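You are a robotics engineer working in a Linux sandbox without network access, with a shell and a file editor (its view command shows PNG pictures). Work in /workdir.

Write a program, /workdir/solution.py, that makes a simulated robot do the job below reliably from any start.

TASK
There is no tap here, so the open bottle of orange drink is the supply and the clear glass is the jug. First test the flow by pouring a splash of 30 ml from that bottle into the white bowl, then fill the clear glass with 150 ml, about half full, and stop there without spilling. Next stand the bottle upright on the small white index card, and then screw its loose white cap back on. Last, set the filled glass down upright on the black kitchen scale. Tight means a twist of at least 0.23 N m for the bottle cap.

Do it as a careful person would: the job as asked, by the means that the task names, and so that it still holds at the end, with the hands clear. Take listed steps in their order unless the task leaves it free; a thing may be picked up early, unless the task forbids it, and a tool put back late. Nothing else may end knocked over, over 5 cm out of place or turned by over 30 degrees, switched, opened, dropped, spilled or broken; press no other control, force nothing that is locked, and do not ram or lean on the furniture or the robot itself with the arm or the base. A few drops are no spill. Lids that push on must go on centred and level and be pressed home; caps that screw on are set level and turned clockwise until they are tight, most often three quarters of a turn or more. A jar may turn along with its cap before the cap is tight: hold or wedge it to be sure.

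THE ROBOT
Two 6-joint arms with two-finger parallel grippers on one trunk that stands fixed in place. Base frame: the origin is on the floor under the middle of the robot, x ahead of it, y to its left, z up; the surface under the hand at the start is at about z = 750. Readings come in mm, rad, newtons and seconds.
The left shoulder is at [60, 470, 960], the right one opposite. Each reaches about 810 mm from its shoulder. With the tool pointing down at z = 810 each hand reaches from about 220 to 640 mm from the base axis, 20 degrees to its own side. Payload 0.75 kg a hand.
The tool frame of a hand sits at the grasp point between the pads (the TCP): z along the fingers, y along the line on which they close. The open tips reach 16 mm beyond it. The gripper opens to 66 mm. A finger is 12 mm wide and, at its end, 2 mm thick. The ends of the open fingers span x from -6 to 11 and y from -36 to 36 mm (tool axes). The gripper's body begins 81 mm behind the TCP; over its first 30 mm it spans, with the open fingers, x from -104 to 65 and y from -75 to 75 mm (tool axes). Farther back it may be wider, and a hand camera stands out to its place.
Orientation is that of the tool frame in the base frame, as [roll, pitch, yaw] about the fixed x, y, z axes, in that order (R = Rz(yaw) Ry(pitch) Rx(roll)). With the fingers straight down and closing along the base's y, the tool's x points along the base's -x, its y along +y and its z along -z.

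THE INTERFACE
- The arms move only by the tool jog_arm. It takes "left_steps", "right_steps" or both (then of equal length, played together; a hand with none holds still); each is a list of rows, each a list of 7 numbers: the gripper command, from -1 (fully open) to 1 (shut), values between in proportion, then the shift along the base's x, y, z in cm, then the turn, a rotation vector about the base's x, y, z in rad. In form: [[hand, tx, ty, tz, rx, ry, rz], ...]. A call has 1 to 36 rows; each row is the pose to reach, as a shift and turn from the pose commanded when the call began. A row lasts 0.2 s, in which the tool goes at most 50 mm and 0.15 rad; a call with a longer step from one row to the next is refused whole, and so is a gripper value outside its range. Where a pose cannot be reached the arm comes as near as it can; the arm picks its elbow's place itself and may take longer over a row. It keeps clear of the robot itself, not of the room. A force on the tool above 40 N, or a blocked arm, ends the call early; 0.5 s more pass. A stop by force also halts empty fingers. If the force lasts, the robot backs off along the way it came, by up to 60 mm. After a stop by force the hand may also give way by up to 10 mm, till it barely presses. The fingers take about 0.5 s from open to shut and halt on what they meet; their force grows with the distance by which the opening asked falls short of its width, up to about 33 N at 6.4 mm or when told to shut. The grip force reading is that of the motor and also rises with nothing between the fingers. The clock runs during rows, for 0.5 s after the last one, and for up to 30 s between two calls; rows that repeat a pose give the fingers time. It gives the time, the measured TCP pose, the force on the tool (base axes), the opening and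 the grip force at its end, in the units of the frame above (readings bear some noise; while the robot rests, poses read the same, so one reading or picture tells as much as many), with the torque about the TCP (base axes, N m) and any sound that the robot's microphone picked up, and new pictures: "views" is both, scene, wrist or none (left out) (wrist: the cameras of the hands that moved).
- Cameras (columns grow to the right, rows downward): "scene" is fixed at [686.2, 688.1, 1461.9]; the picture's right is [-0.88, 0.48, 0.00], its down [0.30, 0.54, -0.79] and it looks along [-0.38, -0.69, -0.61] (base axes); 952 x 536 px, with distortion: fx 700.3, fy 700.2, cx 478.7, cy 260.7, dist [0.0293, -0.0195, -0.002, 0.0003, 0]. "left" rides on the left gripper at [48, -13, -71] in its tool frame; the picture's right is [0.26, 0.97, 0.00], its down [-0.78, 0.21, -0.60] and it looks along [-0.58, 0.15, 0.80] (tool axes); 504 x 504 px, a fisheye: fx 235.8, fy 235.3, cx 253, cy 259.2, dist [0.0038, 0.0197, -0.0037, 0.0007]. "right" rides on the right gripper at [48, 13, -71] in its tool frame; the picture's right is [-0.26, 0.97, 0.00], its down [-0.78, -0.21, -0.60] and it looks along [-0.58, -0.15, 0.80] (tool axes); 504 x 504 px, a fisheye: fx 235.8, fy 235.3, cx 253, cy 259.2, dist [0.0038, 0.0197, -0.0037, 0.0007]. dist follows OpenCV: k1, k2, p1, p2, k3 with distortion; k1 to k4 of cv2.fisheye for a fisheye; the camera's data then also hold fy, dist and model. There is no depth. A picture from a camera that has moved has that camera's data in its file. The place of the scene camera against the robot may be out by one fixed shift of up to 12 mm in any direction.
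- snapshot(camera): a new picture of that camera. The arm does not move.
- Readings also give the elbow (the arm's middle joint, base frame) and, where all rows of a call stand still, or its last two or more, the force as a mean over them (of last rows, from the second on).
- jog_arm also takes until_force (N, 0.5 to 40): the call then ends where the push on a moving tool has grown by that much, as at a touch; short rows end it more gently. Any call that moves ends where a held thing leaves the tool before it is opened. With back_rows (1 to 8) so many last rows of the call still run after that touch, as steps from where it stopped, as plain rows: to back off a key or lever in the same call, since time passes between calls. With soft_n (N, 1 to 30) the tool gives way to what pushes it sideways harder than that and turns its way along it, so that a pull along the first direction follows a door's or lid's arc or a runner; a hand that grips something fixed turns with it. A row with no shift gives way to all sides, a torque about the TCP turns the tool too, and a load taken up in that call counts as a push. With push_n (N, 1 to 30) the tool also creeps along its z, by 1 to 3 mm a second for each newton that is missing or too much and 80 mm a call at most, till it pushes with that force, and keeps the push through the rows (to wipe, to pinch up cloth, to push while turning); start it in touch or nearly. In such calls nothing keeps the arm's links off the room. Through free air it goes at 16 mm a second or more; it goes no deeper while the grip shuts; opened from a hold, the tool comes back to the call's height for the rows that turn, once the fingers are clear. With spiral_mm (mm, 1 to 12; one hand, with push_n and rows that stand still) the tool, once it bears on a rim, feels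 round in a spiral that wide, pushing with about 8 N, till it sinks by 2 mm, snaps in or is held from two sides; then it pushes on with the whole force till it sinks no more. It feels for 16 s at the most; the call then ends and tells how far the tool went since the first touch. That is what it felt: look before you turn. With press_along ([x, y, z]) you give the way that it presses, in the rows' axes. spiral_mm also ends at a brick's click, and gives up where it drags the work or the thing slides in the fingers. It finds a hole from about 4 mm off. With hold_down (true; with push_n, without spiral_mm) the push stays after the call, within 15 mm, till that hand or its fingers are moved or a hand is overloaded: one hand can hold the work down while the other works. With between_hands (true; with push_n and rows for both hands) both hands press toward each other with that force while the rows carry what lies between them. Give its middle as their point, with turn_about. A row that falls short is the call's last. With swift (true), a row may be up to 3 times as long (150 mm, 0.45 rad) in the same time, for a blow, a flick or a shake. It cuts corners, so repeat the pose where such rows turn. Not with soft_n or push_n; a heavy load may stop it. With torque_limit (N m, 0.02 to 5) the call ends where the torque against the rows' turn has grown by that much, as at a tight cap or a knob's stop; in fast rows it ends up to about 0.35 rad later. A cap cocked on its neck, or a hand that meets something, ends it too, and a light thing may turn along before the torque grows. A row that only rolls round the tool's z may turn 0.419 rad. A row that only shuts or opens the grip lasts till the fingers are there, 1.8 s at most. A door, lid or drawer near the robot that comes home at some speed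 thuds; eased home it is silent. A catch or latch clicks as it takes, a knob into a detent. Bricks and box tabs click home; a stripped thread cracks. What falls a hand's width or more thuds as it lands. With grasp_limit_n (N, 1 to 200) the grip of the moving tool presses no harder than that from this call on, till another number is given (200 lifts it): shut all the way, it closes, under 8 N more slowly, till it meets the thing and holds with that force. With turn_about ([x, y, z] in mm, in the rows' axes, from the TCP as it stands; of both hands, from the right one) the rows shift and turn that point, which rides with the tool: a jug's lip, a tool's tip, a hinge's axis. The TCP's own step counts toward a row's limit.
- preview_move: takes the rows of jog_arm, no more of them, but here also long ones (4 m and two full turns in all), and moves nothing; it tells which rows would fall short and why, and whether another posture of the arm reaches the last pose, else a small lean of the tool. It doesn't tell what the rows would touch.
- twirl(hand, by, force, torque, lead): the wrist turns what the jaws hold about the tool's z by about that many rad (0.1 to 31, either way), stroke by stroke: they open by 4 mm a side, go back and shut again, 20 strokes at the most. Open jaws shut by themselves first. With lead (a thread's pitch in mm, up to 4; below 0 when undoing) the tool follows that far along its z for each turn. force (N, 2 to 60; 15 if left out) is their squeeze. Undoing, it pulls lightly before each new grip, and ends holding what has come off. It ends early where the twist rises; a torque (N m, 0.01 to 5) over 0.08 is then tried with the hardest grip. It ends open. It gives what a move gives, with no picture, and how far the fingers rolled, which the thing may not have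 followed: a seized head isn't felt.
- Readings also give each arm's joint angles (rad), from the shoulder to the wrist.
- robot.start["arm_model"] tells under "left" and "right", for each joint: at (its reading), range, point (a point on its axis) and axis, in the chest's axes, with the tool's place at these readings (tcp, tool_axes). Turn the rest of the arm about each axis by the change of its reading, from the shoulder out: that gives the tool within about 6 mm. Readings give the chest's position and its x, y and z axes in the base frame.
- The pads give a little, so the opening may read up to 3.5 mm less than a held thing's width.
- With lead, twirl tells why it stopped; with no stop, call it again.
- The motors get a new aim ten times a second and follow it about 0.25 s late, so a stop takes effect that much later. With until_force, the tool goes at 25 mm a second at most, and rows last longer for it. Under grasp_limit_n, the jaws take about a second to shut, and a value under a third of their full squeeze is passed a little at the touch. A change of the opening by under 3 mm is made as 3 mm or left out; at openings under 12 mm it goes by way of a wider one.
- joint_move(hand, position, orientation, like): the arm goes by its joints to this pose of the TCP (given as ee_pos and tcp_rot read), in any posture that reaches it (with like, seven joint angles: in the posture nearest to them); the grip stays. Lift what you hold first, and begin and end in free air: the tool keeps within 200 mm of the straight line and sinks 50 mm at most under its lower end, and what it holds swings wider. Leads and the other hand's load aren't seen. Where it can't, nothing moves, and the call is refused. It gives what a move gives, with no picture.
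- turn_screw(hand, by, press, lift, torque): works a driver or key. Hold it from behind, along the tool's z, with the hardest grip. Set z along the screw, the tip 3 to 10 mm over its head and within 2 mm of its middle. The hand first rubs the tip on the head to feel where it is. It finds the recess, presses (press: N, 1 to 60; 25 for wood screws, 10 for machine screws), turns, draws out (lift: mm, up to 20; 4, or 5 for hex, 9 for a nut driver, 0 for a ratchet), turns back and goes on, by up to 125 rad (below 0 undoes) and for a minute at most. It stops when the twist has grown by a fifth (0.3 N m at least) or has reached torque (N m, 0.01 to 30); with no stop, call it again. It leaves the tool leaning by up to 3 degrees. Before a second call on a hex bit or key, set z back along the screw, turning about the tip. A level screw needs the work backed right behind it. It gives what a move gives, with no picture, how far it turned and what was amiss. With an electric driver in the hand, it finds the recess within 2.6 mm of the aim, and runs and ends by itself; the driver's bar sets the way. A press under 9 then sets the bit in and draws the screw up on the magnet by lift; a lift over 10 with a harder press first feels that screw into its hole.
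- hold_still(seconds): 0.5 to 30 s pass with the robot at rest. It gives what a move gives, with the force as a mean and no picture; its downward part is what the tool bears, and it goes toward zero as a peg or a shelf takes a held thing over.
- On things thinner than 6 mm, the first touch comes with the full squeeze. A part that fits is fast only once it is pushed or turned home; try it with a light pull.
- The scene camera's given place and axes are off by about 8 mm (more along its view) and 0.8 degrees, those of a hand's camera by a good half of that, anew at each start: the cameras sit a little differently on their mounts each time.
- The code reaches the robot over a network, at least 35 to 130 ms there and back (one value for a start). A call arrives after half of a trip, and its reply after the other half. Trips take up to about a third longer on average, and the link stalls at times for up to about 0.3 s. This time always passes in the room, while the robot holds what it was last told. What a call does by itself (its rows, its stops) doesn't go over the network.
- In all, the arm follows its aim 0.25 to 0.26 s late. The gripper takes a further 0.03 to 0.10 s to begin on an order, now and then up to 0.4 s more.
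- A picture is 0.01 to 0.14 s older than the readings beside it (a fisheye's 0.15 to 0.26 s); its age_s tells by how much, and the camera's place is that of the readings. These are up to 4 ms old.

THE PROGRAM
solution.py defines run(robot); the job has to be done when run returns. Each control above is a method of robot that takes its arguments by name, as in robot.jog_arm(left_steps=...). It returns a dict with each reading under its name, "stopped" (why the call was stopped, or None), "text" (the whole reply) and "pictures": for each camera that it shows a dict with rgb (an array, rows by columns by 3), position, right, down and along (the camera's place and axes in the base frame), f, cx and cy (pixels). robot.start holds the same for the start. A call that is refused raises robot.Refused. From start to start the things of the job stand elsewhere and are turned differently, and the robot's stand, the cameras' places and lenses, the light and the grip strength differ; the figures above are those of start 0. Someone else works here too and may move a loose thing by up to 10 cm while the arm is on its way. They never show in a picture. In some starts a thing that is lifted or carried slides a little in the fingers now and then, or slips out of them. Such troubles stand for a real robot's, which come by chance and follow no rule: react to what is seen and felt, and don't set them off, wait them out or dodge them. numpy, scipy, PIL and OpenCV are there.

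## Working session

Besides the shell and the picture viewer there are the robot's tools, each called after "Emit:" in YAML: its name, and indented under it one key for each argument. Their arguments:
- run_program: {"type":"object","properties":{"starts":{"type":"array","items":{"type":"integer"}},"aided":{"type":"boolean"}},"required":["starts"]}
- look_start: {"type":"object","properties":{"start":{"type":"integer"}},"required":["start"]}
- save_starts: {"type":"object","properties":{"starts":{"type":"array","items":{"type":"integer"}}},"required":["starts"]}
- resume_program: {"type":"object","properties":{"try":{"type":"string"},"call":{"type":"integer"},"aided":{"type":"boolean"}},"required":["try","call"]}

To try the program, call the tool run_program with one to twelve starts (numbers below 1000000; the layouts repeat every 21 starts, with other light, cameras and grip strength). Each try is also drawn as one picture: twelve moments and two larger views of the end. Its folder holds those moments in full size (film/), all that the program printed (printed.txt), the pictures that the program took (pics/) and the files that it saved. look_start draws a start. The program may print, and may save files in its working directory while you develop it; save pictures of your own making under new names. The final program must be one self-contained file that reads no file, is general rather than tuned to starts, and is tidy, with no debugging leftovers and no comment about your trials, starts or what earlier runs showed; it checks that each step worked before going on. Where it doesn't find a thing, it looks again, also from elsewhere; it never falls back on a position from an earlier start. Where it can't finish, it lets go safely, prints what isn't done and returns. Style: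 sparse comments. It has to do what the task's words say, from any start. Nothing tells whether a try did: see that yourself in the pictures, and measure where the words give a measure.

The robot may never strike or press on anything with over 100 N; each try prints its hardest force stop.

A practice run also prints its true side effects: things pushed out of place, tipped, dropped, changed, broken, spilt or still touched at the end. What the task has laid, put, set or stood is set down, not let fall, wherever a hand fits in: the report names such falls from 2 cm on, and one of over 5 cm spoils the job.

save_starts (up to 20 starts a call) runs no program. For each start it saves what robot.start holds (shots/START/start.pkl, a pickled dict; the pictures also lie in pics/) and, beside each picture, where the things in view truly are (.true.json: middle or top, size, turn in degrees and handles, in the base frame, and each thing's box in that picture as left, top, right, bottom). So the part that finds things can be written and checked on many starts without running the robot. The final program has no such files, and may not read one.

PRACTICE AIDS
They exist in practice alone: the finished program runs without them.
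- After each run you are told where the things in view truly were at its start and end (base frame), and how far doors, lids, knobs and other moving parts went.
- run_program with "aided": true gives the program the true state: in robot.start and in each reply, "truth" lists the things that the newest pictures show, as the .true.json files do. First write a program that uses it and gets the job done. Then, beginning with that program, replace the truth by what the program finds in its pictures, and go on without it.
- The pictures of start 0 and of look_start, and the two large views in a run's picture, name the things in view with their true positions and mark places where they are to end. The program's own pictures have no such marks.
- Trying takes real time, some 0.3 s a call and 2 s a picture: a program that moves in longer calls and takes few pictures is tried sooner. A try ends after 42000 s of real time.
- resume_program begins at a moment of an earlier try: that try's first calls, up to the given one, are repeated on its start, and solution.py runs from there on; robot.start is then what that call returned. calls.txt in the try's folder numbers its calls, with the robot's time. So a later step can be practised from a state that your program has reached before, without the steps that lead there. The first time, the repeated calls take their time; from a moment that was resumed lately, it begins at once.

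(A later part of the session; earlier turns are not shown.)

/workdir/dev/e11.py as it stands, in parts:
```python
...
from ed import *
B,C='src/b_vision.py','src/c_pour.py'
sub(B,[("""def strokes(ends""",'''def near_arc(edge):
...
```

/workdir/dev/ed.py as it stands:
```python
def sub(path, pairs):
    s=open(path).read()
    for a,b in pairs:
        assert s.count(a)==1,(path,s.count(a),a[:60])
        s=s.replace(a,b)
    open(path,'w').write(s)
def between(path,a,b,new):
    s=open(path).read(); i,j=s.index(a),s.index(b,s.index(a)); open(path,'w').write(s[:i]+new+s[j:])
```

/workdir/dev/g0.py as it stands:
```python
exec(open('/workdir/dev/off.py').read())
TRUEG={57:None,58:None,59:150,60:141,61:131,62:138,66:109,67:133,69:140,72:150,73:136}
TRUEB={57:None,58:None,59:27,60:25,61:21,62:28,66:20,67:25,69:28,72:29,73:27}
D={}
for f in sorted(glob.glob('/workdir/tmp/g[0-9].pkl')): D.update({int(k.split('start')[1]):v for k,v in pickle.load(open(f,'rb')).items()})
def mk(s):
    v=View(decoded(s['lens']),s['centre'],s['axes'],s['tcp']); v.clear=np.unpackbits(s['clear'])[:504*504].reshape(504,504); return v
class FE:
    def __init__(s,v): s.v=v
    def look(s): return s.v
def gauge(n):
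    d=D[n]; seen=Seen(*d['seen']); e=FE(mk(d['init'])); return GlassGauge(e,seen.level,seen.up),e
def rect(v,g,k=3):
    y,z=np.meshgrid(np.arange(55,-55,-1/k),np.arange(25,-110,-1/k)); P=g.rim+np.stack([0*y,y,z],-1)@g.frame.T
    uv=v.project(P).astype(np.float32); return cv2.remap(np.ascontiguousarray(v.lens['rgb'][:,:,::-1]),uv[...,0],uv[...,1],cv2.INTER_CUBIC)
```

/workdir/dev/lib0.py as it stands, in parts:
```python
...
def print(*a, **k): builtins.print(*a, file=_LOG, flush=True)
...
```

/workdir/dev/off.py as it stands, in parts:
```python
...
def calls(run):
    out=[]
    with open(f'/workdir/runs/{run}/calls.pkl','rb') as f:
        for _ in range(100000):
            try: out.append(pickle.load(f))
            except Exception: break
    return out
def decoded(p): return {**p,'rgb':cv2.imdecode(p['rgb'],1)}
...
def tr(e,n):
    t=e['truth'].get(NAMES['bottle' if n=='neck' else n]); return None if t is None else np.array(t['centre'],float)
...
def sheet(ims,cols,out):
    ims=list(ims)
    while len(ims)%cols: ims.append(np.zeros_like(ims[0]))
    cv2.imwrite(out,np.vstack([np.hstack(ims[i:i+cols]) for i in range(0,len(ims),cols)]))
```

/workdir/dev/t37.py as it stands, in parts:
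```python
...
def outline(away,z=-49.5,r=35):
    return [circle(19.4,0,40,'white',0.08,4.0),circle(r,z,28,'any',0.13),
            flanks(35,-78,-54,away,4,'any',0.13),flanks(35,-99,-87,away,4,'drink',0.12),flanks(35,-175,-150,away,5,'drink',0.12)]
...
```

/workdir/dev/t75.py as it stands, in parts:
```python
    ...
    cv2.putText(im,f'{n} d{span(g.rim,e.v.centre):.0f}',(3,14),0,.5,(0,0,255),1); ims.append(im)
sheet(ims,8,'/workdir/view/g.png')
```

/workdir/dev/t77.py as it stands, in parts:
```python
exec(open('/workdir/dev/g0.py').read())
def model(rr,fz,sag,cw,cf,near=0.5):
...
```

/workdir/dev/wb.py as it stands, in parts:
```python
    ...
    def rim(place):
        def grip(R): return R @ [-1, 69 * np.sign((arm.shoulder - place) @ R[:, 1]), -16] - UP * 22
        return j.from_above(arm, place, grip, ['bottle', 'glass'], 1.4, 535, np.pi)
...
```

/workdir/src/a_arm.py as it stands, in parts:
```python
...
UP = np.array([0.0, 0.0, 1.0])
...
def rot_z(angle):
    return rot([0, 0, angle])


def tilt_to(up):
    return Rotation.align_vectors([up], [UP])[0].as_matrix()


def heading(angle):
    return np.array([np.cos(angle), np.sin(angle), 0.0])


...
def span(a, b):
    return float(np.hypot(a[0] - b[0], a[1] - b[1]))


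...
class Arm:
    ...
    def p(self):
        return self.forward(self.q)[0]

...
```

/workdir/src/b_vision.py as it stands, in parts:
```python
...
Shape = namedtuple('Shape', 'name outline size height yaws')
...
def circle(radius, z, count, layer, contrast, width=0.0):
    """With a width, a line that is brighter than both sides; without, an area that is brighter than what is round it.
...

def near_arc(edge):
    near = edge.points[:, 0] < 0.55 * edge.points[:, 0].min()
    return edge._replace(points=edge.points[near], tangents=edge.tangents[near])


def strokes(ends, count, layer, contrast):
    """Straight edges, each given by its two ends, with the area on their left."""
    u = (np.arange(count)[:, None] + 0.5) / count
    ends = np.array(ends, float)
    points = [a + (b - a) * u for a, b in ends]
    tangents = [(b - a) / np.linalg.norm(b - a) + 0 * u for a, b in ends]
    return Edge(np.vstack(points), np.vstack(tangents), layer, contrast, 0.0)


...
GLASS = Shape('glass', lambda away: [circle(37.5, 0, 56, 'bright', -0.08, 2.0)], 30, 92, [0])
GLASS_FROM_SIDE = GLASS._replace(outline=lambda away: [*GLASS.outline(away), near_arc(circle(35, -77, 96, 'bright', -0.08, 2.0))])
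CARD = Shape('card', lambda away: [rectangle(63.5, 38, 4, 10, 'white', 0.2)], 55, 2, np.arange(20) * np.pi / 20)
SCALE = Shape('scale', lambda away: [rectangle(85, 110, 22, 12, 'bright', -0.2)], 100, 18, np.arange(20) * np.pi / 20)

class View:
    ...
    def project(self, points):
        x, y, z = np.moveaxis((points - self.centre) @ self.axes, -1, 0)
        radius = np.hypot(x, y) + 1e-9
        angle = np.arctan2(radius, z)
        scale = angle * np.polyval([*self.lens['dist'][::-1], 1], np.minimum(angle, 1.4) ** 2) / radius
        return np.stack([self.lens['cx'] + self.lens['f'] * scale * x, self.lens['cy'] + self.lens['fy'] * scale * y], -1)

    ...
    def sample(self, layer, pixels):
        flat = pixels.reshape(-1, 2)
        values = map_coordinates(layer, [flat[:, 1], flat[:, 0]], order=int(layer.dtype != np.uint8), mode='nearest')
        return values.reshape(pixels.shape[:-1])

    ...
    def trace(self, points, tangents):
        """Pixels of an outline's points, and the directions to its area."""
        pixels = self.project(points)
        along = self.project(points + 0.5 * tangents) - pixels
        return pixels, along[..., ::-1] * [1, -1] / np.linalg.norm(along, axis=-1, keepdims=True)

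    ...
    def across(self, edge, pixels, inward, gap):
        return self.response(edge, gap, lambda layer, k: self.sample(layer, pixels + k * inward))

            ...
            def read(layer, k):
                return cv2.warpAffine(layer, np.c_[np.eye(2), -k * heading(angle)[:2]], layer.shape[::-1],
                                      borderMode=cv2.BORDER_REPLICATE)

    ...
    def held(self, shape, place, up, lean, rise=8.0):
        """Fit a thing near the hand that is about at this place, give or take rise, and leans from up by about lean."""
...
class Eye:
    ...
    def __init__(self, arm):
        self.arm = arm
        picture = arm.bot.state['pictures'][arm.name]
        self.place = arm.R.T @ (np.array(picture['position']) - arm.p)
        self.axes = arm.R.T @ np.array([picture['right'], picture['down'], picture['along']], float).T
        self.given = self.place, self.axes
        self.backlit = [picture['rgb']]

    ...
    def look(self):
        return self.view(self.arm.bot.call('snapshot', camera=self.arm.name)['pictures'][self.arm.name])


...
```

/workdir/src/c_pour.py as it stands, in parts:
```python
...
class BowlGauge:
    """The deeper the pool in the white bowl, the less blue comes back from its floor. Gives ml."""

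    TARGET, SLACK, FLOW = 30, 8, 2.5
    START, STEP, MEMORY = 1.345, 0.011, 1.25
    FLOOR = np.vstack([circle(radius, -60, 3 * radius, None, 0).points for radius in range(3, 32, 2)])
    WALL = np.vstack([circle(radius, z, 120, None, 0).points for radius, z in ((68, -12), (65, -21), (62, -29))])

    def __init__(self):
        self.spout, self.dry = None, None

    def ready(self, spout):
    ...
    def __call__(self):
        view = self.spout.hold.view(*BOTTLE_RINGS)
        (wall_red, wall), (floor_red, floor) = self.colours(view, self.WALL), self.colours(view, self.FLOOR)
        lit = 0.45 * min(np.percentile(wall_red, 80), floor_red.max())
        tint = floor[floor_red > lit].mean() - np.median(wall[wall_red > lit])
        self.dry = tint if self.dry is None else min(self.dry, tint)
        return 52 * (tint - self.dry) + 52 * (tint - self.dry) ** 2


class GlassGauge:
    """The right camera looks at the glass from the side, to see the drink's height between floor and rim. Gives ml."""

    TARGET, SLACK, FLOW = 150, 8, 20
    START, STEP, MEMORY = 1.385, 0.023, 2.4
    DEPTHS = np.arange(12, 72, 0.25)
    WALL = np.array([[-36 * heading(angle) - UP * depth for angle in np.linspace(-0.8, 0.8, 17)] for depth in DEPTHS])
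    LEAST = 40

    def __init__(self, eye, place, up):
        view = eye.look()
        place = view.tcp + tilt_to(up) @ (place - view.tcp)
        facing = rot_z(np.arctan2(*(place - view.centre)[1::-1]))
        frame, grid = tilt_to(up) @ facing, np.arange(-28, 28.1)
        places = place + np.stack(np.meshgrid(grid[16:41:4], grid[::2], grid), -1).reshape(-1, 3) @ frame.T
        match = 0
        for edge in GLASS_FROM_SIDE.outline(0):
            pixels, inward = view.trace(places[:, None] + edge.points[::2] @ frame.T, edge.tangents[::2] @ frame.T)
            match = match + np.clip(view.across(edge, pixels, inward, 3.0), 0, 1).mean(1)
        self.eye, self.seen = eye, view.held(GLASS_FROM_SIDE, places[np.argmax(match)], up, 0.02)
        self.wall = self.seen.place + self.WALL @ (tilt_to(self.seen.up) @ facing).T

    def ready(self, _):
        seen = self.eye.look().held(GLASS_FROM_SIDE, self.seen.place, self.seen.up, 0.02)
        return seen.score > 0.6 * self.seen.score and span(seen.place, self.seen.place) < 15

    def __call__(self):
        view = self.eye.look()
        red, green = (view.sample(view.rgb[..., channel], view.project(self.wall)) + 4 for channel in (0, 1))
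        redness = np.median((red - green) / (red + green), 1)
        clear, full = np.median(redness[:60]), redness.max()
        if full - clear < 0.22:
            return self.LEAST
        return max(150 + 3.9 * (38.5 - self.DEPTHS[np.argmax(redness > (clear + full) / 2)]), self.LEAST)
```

```bash
cd /workdir; cat > dev/e12.py <<'E'
import sys; sys.path.insert(0,'/workdir/dev')
from ed import *
B,C='src/b_vision.py','src/c_pour.py'
between(B,"def near_arc(edge)","def strokes(ends","")
between(B,"GLASS_FROM_SIDE =","CARD = Shape(","""GLASS_FROM_SIDE = GLASS._replace(outline=lambda away: [
    circle(37.5, 0, 56, 'bright', -0.08, 1.0), strokes([[(-33.5, 27, -78), (-33.5, -27, -78)]], 30, 'bright', -0.08)._replace(width=1.0)])
""")
s=open(C).read(); s=s[:s.index('class GlassGauge')]+'''class GlassGauge:
    """The right camera looks at the glass from the side, to see the drink's height between floor and rim. Gives ml."""

    TARGET, SLACK, FLOW = 150, 8, 20
    START, STEP, MEMORY = 1.385, 0.023, 2.4
    DEPTHS = np.arange(12, 72, 0.25)
    WALL = np.array([[-36 * heading(angle) - UP * depth for angle in np.linspace(-0.8, 0.8, 17)] for depth in DEPTHS])
    SHIFTS = np.stack(np.meshgrid(np.arange(-21, 22, 3), np.arange(-24, 25, 4), np.arange(-25, 16)), -1).reshape(-1, 3)
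    LEAST = 40

    def __init__(self, eye, place, up):
        view = eye.look()
        self.eye, self.up, self.expected = eye, up, view.tcp + tilt_to(up) @ (place - view.tcp)
        self.facing = rot_z(np.arctan2(*(self.expected - view.centre)[1::-1]))
        self.seen = self.fit(view)

    def fit(self, view):
        frame, match = tilt_to(self.up) @ self.facing, 1.0
        places = self.expected + self.SHIFTS @ frame.T
        for edge in GLASS_FROM_SIDE.outline(0):
            pixels, inward = view.trace(places[:, None] + edge.points[::2] @ frame.T, edge.tangents[::2] @ frame.T)
            match = match * (np.clip(view.across(edge, pixels, inward, 2.2), 0, 1).mean(1) + 0.1)
        return view.held(GLASS_FROM_SIDE, places[np.argmax(match)], self.up, 0.02)

    def ready(self, _):
        before, self.seen = self.seen, self.fit(self.eye.look())
        return self.seen.score > 0.6 * before.score and span(self.seen.place, before.place) < 22

    def __call__(self):
        view = self.eye.look()
        pixels = view.project(self.seen.place + self.WALL @ (tilt_to(self.seen.up) @ self.facing).T)
        red, green = (view.sample(view.rgb[..., channel], pixels) + 4 for channel in (0, 1))
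        redness = np.median((red - green) / (red + green), 1)
        clear, full = np.median(redness[:60]), redness.max()
        if full - clear < 0.22:
            return self.LEAST
        return max(150 + 3.85 * (39 - self.DEPTHS[np.argmax(redness > (clear + full) / 2)]), self.LEAST)
'''
s=s.replace("return 52 * (tint - self.dry) + 52 * (tint - self.dry) ** 2","return 61 * (tint - self.dry)").replace("TARGET, SLACK, FLOW = 30, 8, 2.5","TARGET, SLACK, FLOW = 30, 6, 2.5")
open(C,'w').write(s)
E
python3 dev/e12.py; cat > dev/t76.py <<'E'
exec(open('/workdir/dev/g0.py').read())
for n in D:
    g,e=gauge(n); G=D[n]['G']; out=[]
    if not G: continue
    for k in (0,len(G)//2,-1)[:3 if n>50 else 1]:
        e.v=mk(G[k]); old=g.seen; rd=g.ready(0); ml=[]
        for s in G[-2:]: e.v=mk(s); ml.append(g())
        out.append('%s %.2f d%.0f ml %.0f |'%(rd,g.seen.score,span(old.place,g.seen.place),np.mean(ml)))
    print(n,*out,TRUEG.get(n))
E
python3 dev/t76.py; cat > dev/t79.py <<'E'
exec(open('/workdir/dev/off.py').read())
# the table round the vessels after the job, from the last survey pictures and the scene camera
ims=[]
for run in sys.argv[1:]:
    C=calls(run); last=[e for e in C if e['tag']=='poured' and 'scene' in e['pictures']]
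    if not last: continue
    e=last[-1]; p=decoded(e['pictures']['scene']); A=np.array([p['right'],p['down'],p['along']]).T
    for n in ('glass',):
        c=(tr(e,n)-[0,0,40]-p['position'])@A; u,v=p['cx']+p['f']*c[0]/c[2],p['cy']+p['f']*c[1]/c[2]
        im=cv2.warpAffine(p['rgb'][:,:,::-1].copy(),np.array([[1.8,0,160-1.8*u],[0,1.8,130-1.8*v]]),(320,320),flags=cv2.INTER_CUBIC); cv2.putText(im,run[2:],(3,14),0,.5,(0,255,255),1); ims.append(im)
sheet(ims,6,'/workdir/view/g.png')
E
ls runs/027_start67/film | head -20
```

```text
57 True 0.40 d3 ml 133 | True 0.47 d6 ml 132 | True 0.40 d5 ml 129 | None
58 True 0.58 d2 ml 140 | True 0.64 d1 ml 143 | True 0.52 d1 ml 141 | None
59 True 0.27 d5 ml 156 | True 0.25 d2 ml 153 | True 0.22 d1 ml 150 | 150
60 True 0.46 d2 ml 139 | True 0.45 d2 ml 138 | False 0.42 d33 ml 254 | 141
61 True 0.56 d1 ml 129 | True 0.47 d10 ml 52 | True 0.57 d10 ml 129 | 131
62 True 0.61 d4 ml 134 | True 0.53 d0 ml 135 | True 0.54 d1 ml 135 | 138
66 True 0.27 d22 ml 107 | True 0.25 d17 ml 40 | False 0.32 d31 ml 111 | 109
67 True 0.63 d4 ml 126 | True 0.56 d4 ml 127 | False 0.38 d45 ml 40 | 133
69 True 0.42 d3 ml 136 | True 0.37 d2 ml 140 | True 0.37 d0 ml 136 | 140
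72 True 0.62 d1 ml 142 | True 0.68 d0 ml 142 | True 0.61 d1 ml 146 | 150
73 True 0.56 d2 ml 137 | True 0.59 d0 ml 135 | True 0.57 d1 ml 137 | 136
0 True 0.61 d1 ml 40 | None
1 True 0.57 d1 ml 40 | None
2 True 0.44 d1 ml 40 | None
4 True 0.42 d1 ml 40 | None
7 True 0.58 d2 ml 40 | None
9 True 0.60 d1 ml 40 | None
11 True 0.61 d1 ml 40 | None
12 True 0.50 d5 ml 40 | None
19 True 0.46 d2 ml 40 | None
20 True 0.51 d3 ml 40 | None
25 True 0.40 d1 ml 40 | None
00_0s.png
01_41s.png
02_64s.png
03_96s.png
04_132s.png
05_179s.png
06_227s.png
07_320s.png
08_441s.png
09_582s.png
10_653s.png
11_755s.png
```

View /workdir/runs/027_start67/film.png

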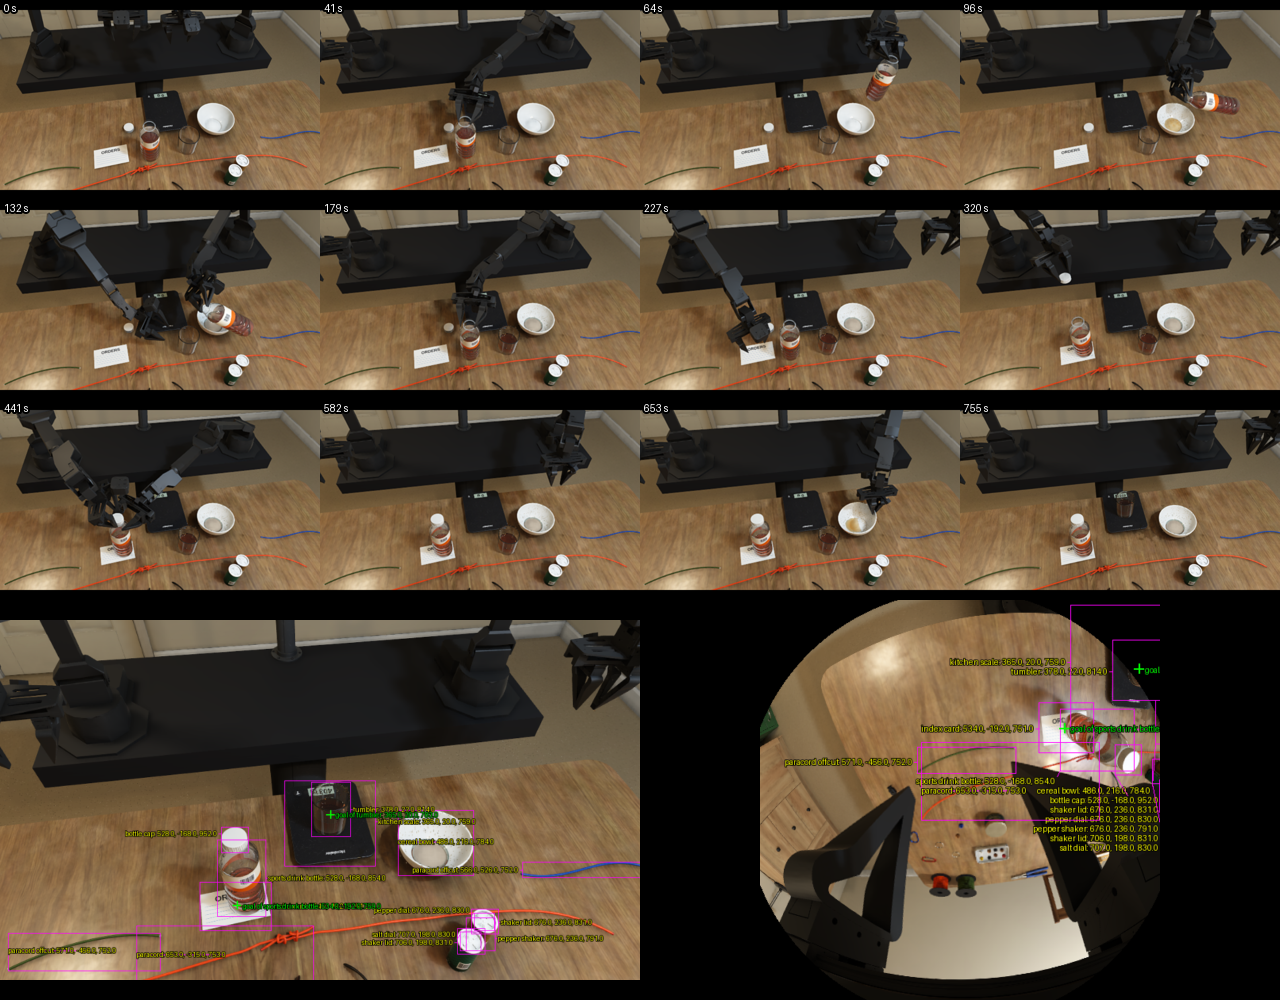

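```bash
cd /workdir; wc -l src/*.py; cat src/a_arm.py
```

```text
  408 src/a_arm.py
  334 src/b_vision.py
  203 src/c_pour.py
  650 src/d_job.py
 1595 total
"""Pour 30 ml into the bowl and 150 ml into the glass, cap the bottle on the card, set the glass on the scale.

Lengths are in mm and angles in rad, in the base frame, unless a name says otherwise.
"""
import re
from collections import namedtuple
from contextlib import suppress

import cv2
import numpy as np
from scipy.ndimage import map_coordinates
from scipy.spatial.transform import Rotation

TABLE = 750.0
UP = np.array([0.0, 0.0, 1.0])


class Trouble(Exception):
    """A step did not work and could not be mended."""


class Lost(Trouble):
    """A held thing has left the fingers."""


class Slid(Trouble):
    """A held thing has slid so far that it has to be gripped anew."""


def rot(vector):
    return Rotation.from_rotvec(np.array(vector, float)).as_matrix()


def rotvec(matrix):
    return Rotation.from_matrix(matrix).as_rotvec()


def rot_y(angle):
    return rot([0, angle, 0])


def rot_z(angle):
    return rot([0, 0, angle])


def tilt_to(up):
    return Rotation.align_vectors([up], [UP])[0].as_matrix()


def heading(angle):
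    return np.array([np.cos(angle), np.sin(angle), 0.0])


def at(xy, z):
    return np.array([xy[0], xy[1], z], float)


def span(a, b):
    return float(np.hypot(a[0] - b[0], a[1] - b[1]))


def tool(yaw, pitch, roll=0.0):
    """Fingers along yaw, pitched below the horizontal; the camera is below at roll 0 and on top at roll pi."""
    z = heading(yaw) * np.cos(pitch) - UP * np.sin(pitch)
    y = heading(yaw + np.pi / 2)
    return np.stack([np.cross(y, z), y, z], 1) @ rot_z(roll)


def ease(count):
    u = np.arange(1, count + 1) / count
    return 0.6 * u + 0.4 * u * u * (3 - 2 * u)


class Arm:
    """Moves one arm along joint paths, commanding ahead of each joint's sag and friction."""

    UPPER, KINK, FORE, HAND = np.hypot(60, 300), np.arctan2(60, 300), 300.0, 199.7
    LOW = np.array([-3.0, -1.8, 0.3, -3.0, 0.06, -2.9])
    HIGH = np.array([3.0, 1.215, 3.05, 3.0, 2.17, 2.9])
    STIFFNESS = np.array([145e3, 220e3])
    EASY_REACH = 545.0
    CLEAR = TABLE + 235
    PARKED = np.array([0.1, 0.1, 1.3, 0.0, 1.7, 0.0])
    BALLS = np.array([[x, 0, -96] for x in (-84, -50, 0, 45)] + [[48, 0, -87], [0, 0, -150], [0, 0, -200]]
                     + [[3, s * y, z] for y, z in ((30, -96), (56, -96), (44, -50), (38, -22), (34, 4)) for s in (-1, 1)])
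    RADII = np.array([22.0] * 13 + [15.0] * 2 + [9.0] * 2)

    def __init__(self, bot, name):
        self.bot, self.name = bot, name
        self.side = 1.0 if name == 'right' else -1.0
        start = bot.state
        self.shoulder = np.array(start['chest position']) + start['arm_model'][name]['point'][1]
        self.sag = np.array([0.0, 0.025, 0.006, 0.0, 0.003, 0.0])
        self.friction = np.array([0.003, 0.021, 0.008, 0.003, 0.006, 0.003])
        self.aim, self.aim_known = self.q, False
        self.grip = -1.0
        self.load = 0.0
        self.held_width = None

    def read(self, what):
        return np.array(self.bot.state[f'{self.name}_{what}'], float)

    @property
    def q(self):
        return np.delete(self.read('joint angles'), 2)

    @property
    def p(self):
        return self.forward(self.q)[0]

    @property
    def R(self):
        return self.forward(self.q)[1]

    @property
    def opening(self):
        return float(self.read('grip_width'))

    def forward(self, q):
        base = rot_z(self.side * q[0])
        fore = base @ rot_y(q[1] + q[2])
        elbow = self.shoulder + base @ rot_y(q[1]) @ [60, 0, 300]
        R = fore @ rot_z(self.side * q[3]) @ rot_y(q[4]) @ rot_z(self.side * q[5])
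        return elbow + fore[:, 2] * self.FORE + R[:, 2] * self.HAND, R, elbow

    def inverse(self, p, R):
        w = p - R[:, 2] * self.HAND - self.shoulder
        cos = np.clip((w @ w - self.UPPER ** 2 - self.FORE ** 2) / (2 * self.UPPER * self.FORE), -1, 1)
        bend = np.arccos(cos)
        lift = np.arctan2(np.hypot(w[0], w[1]), w[2]) - np.arctan2(self.FORE * np.sin(bend), self.UPPER + self.FORE * cos)
        return self.with_wrist([self.side * np.arctan2(w[1], w[0]), lift - self.KINK, bend + self.KINK], R)

    def with_wrist(self, q, R):
        M = (rot_z(self.side * q[0]) @ rot_y(q[1] + q[2])).T @ R
        wrist = [self.side * np.arctan2(M[1, 2], M[0, 2]), np.arccos(np.clip(M[2, 2], -1, 1)),
                 self.side * np.arctan2(M[2, 1], -M[2, 0])]
        return np.r_[q[:3], wrist]

    def bearing(self, p):
        return float(np.arctan2(p[1] - self.shoulder[1], p[0] - self.shoulder[0]))

    def reach(self, p, R):
        return float(np.linalg.norm(p - R[:, 2] * self.HAND - self.shoulder))

    def can(self, p, R, reach=EASY_REACH):
        q, spare = self.inverse(p, R), np.array([0, 0, 0, 0.15, 0.12, 0.15])
        return self.reach(p, R) <= reach and bool(np.all(q > self.LOW + spare) and np.all(q < self.HIGH - spare))

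    def lowest(self, p, R):
        return ((p + self.BALLS @ R.T)[:, 2] - self.RADII).min()

    def room(self, p, R, place, radius, top):
        """The gap between the hand and an upright cylinder."""
        balls = p + self.BALLS @ R.T
        aside = np.hypot(balls[:, 0] - place[0], balls[:, 1] - place[1]) - radius
        return float((np.hypot(np.maximum(aside, 0), np.maximum(balls[:, 2] - top, 0)) - self.RADII).min())

    def room_to(self, p, R, other_p, other_R):
        """The gap between the two hands in these poses."""
        mine, theirs = p + self.BALLS @ R.T, other_p + self.BALLS @ other_R.T
        return float((np.linalg.norm(mine[:, None] - theirs, axis=2) - self.RADII[:, None] - self.RADII).min())

    def yielding(self, q, force):
        """How far the joints give way to a downward force on the tool."""
        p, _, elbow = self.forward(q)
        levers = np.array([span(p, self.shoulder), span(p, self.shoulder) - span(elbow, self.shoulder)])
        return np.r_[0, force * levers / self.STIFFNESS, 0, 0, 0]

    def take_over(self):
        """Make the commanded pose a known one, as it is not at the start or after a stop of either arm."""
        self.aim = self.q - self.sag
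        aim = self.aim - self.yielding(self.q, self.load)
        p, R, _ = self.forward(aim)
        with suppress(Trouble):
            self.bot.call('joint_move', hand=self.name, position=p.tolist(),
                          orientation=Rotation.from_matrix(R).as_euler('xyz').tolist(), like=self.read('joint angles').tolist())
            self.aim, self.aim_known = aim, True

    def send(self, aims, **options):
        """Command these joint angles, a row each; gives the reason for a stop, or None."""
        rows, last = [], self.aim
        for aim in aims:
            (a, A, _), (b, B, _) = self.forward(last), self.forward(aim)
            count = int(max(np.linalg.norm(b - a) / 46, np.linalg.norm(rotvec(B @ A.T)) / 0.135)) + 1
            rows += [last + (aim - last) * (i + 1) / count for i in range(count)]
            last = aim
        for first in range(0, len(rows), 36):
            p0, R0, _ = self.forward(self.aim)
            poses = [self.forward(q) for q in rows[first:first + 36]]
            steps = [[self.grip, *((p - p0) / 10).tolist(), *rotvec(R @ R0.T).tolist()] for p, R, _ in poses]
            reply = self.bot.call('jog_arm', **{f'{self.name}_steps': steps}, **options)
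            stopped = reply['stopped']
            short = reply.get(f'{self.name} hand out of reach, approached as far as the arm can') or ''
            done = int(re.findall(r'row (\d+)', short)[-1]) if 'would meet' in short else len(steps)
            self.aim = rows[first + done - 1]
            for arm in (self.bot.left, self.bot.right) if stopped else ():
                arm.aim, arm.aim_known = arm.q - arm.sag, False
            for arm in (self.bot.left, self.bot.right):
                arm.check_hold(stopped or '')
            if stopped or done < len(steps):
                return stopped or short
        return None

    def check_hold(self, stopped):
        if self.held_width is None:
            return
        if f'({self.name} hand): the held thing left' in stopped or self.opening < self.held_width - 10:
            self.held_width, self.load = None, 0.0
            raise Lost(f'the {self.name} hand lost what it held')
        if self.opening < self.held_width - 1.8:
            self.held_width = self.opening
            raise Slid(f'what the {self.name} hand holds has slid')

    def follow(self, path, press=0.0, learn=True, lean=0, rest=1, **options):
        """Follow joint angles. press: newtons downward; lean: the way that shoulder and elbow both push."""
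        if not self.aim_known:
            self.take_over()
        start, way = self.q, np.zeros(6)
        passed, aims = start.copy(), []
        for q in path:
            moved = np.abs(q - passed) > 0.0012
            way[moved], passed[moved] = np.sign(q - passed)[moved], q[moved]
            if lean:
                way[1:3] = lean
            if press:
                way[1], way[2] = 1, way[2] or 1
            aim = q - self.sag - self.yielding(q, self.load - press) + way * self.friction
            aims.append(np.where(way == 0, self.aim, aim))
        stopped = self.send(aims + aims[-1:] * rest, **options)
        if learn and self.aim_known and not stopped and not press:
            error = self.q - path[-1]
            valid = (way != 0) & ((np.abs(self.q - start) > 0.001) | (error * way < 0)) & (np.abs(error) < 0.04)
            self.sag += 0.55 * error * valid
            self.friction = np.maximum(self.friction - 0.25 * error * way * valid, 0.001)
        return stopped

    def straight(self, p, R, step, turn=0.08, about=np.zeros(3)):
        """The joint angles along which a point of the tool goes straight; step and turn are per row of 0.2 s."""
        p0, R0, _ = self.forward(self.q)
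        w = rotvec(R @ R0.T)
        a, b = p0 + R0 @ about, p + R @ about
        path = []
        for u in ease(int(max(np.linalg.norm(b - a) / step, np.linalg.norm(w) / turn)) + 1):
            Ru = rot(w * u) @ R0
            path.append(self.inverse(a + (b - a) * u - Ru @ about, Ru))
        if np.any(path[-1] < self.LOW) or np.any(path[-1] > self.HIGH):
            raise Trouble(f'the {self.name} hand cannot reach {np.round(p).tolist()}')
        return path

    def line(self, p, R=None, step=25.0, turn=0.08, within=4.0):
        """A straight move through free air."""
        R = self.R if R is None else R
        for attempt in range(4):
            stopped = self.follow(self.straight(p, R, step, turn))
            if stopped:
                if attempt >= 2:
                    raise Trouble(f'the {self.name} arm was stopped: {stopped}')
                step, turn = step / 2, turn / 2
            elif np.linalg.norm(self.p - p) < within and np.linalg.norm(rotvec(R @ self.R.T)) < 0.01 * within:
                return
        if np.linalg.norm(self.p - p) > 15:
            raise Trouble(f'the {self.name} arm did not arrive')

    def raised(self, q):
        """These joint angles, with the shoulder turned up until the hand is above everything on the table."""
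        q, R = np.array(q, float), self.forward(q)[1]
        for _ in range(4):
            p = self.forward(q)[0]
            missing = self.CLEAR - self.lowest(p, R)
            if missing > 0.5:
                q = self.with_wrist(q - [0, missing / span(p - R[:, 2] * self.HAND, self.shoulder), 0, 0, 0, 0], R)
        return q

    def swing(self, q, step=0.11, shape=np.array, **options):
        """A move by the joints; shape may alter the angles along the way."""
        for _ in range(3):
            start = self.q
            path = [shape(start + (q - start) * u) for u in ease(int(np.abs(q - start).max() / step) + 1)]
            stopped = self.follow(path, **options)
            if not stopped:
                return
            step /= 2
        raise Trouble(f'the {self.name} arm was stopped: {stopped}')

    def lifted(self, q):
        """Like raised, but the wrist keeps its angles."""
        p, R, _ = self.forward(q)
        missing = max(self.CLEAR - self.lowest(p, R), 0)
        return q - [0, missing / max(span(p, self.shoulder), 150), 0, 0, 0, 0]

    def travel(self, q):
        """Up, over everything and down to these joint angles, with nothing in the hand that could spill."""
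        up, over = self.raised(self.q), self.raised(q)
        if np.abs(up - self.q).max() > 0.005:
            self.swing(up, 0.06, lean=-1)
        self.draw_in(self.EASY_REACH)
        self.swing(over, shape=self.lifted)
        if np.abs(over - q).max() > 0.005:
            self.swing(q, 0.05)

    def park(self):
        self.travel(self.PARKED)

    def stretch(self, p, R):
        """Near full stretch, shoulder and elbow turning against each other read as a large force: go up and over."""
        def level(q):
            return self.with_wrist(q, R)

        for _ in range(2):
            start, goal = self.q, self.inverse(p, R)
            goal = level(np.minimum(goal, self.HIGH))
            shoulder, elbow = (goal - start)[1:3]
            if shoulder * elbow < 0 and abs(elbow) > 0.02:
                over = level([goal[0], min(start[1], goal[1]), min(start[2], goal[2])])
                self.swing(over, 0.05, level, lean=-1)
                if self.q[1] - over[1] > 0.07:
                    raise Trouble(f'the {self.name} arm does not rise')
                shoulder = 1
            self.swing(goal, 0.04, level, lean=np.sign(shoulder))
            if np.linalg.norm(self.p - self.forward(goal)[0]) < 4:
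                return

    def draw_in(self, reach, height=None):
        p, R = at(self.p, height or self.p[2]), self.R
        if self.reach(p, R) > reach + 10:
            wrist = p - R[:, 2] * self.HAND - self.shoulder
            self.stretch(p - at(wrist, 0) * (1 - np.sqrt(reach ** 2 - wrist[2] ** 2) / np.hypot(*wrist[:2])), R)
        elif height:
            self.line(p, step=18)

    def burden(self, q):
        """The shoulder's work, as a distance. Beyond about 590 it can hold the load but not raise it."""
        p, R, _ = self.forward(q)
        return (p - R[:, 2] * (self.HAND - 98) - self.shoulder) @ heading(self.side * q[0]) + 39 * (self.load - 4.4)

    def pick_up(self, rise):
        """Lift straight up or, far out, by the elbow, which is strong enough at any distance."""
        R, top, path = self.R, self.p[2] + rise, [self.q]
        if self.burden(self.q) < 560:
            return self.line(at(self.p, top), step=6, within=6)
        for row in range(1, 30):
            if self.forward(path[-1])[0][2] < top:
                path.append(self.with_wrist(path[-1] - [0, 0, min(0.005 * row, 0.02), 0, 0, 0], R))
        self.follow(path, learn=False, lean=-1)

    def folded(self, turn, bearing):
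        """The joint angles with the hand turned outward by so much and the TCP on this bearing."""
        q = self.with_wrist(self.q, rot_z(-self.side * turn) @ self.R)
        return q + [self.side * (bearing - self.bearing(self.forward(q)[0])), 0, 0, 0, 0, 0]

    def hoist(self, height, room):
        """Raise a load that hangs clear of the table, folding the hand in where the shoulder needs that.

        room(p) tells how free a place on the way is.
        """
        for limit in (572, 545, 520):
            start = self.bearing(self.p)
            turn = next((turn for turn in np.arange(0, 1.6, 0.1) if self.burden(self.folded(turn, start)) < limit), 1.6)
            if turn:
                ways = [[self.folded(turn * u, start + aside * u) for u in ease(int(turn / 0.07) + 1)]
                        for aside in sorted(np.arange(-0.3, 0.31, 0.05), key=abs)]
                self.follow(max(ways, key=lambda way: sum(room(self.forward(q)[0]) for q in way)), learn=False, lean=-1)
            q, R = self.q, self.R
            self.follow([self.with_wrist(q - [0, rise, 0, 0, 0, 0], R) for rise in (0.01, 0.025, 0.04, 0.05)], learn=False, lean=-1)
            if q[1] - self.q[1] > 0.028:
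                self.draw_in(505, height)
                return
        raise Trouble(f'the {self.name} arm cannot raise the load')

    def lower(self, floor, step=4.0):
        """Go down until something bears the hand, at most to this height; gives whether it did."""
        p, R = self.p, self.R
        for z in np.arange(p[2] - step, floor - step, -step):
            stopped = self.follow([self.inverse(at(p, z), R)], learn=False, lean=1)
            if stopped or self.p[2] - z > 7:
                self.relax()
                return True
        return False

    def relax(self):
        """Stay here, pressing no more than the hand's load does."""
        self.send([self.q - self.sag] * 2)

    def set_opening(self, width, **options):
        self.grip = float(np.clip(1 - width / 33, -1, 1))
        self.send([self.aim] * 4, **options)
        return self.opening

    def release(self, width=66.0):
        self.held_width, self.load = None, 0.0
        self.set_opening(width)


class Bot:
    """The robot's newest readings and its two arms."""

    def __init__(self, robot):
        self.robot = robot
        self.state = dict(robot.start)
        self.left, self.right = Arm(self, 'left'), Arm(self, 'right')

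    def call(self, control, **arguments):
        try:
            reply = getattr(self.robot, control)(**arguments)
        except self.robot.Refused as refusal:
            raise Trouble(f'{control} was refused: {refusal}') from refusal
        self.state.update(reply)
        return reply
```

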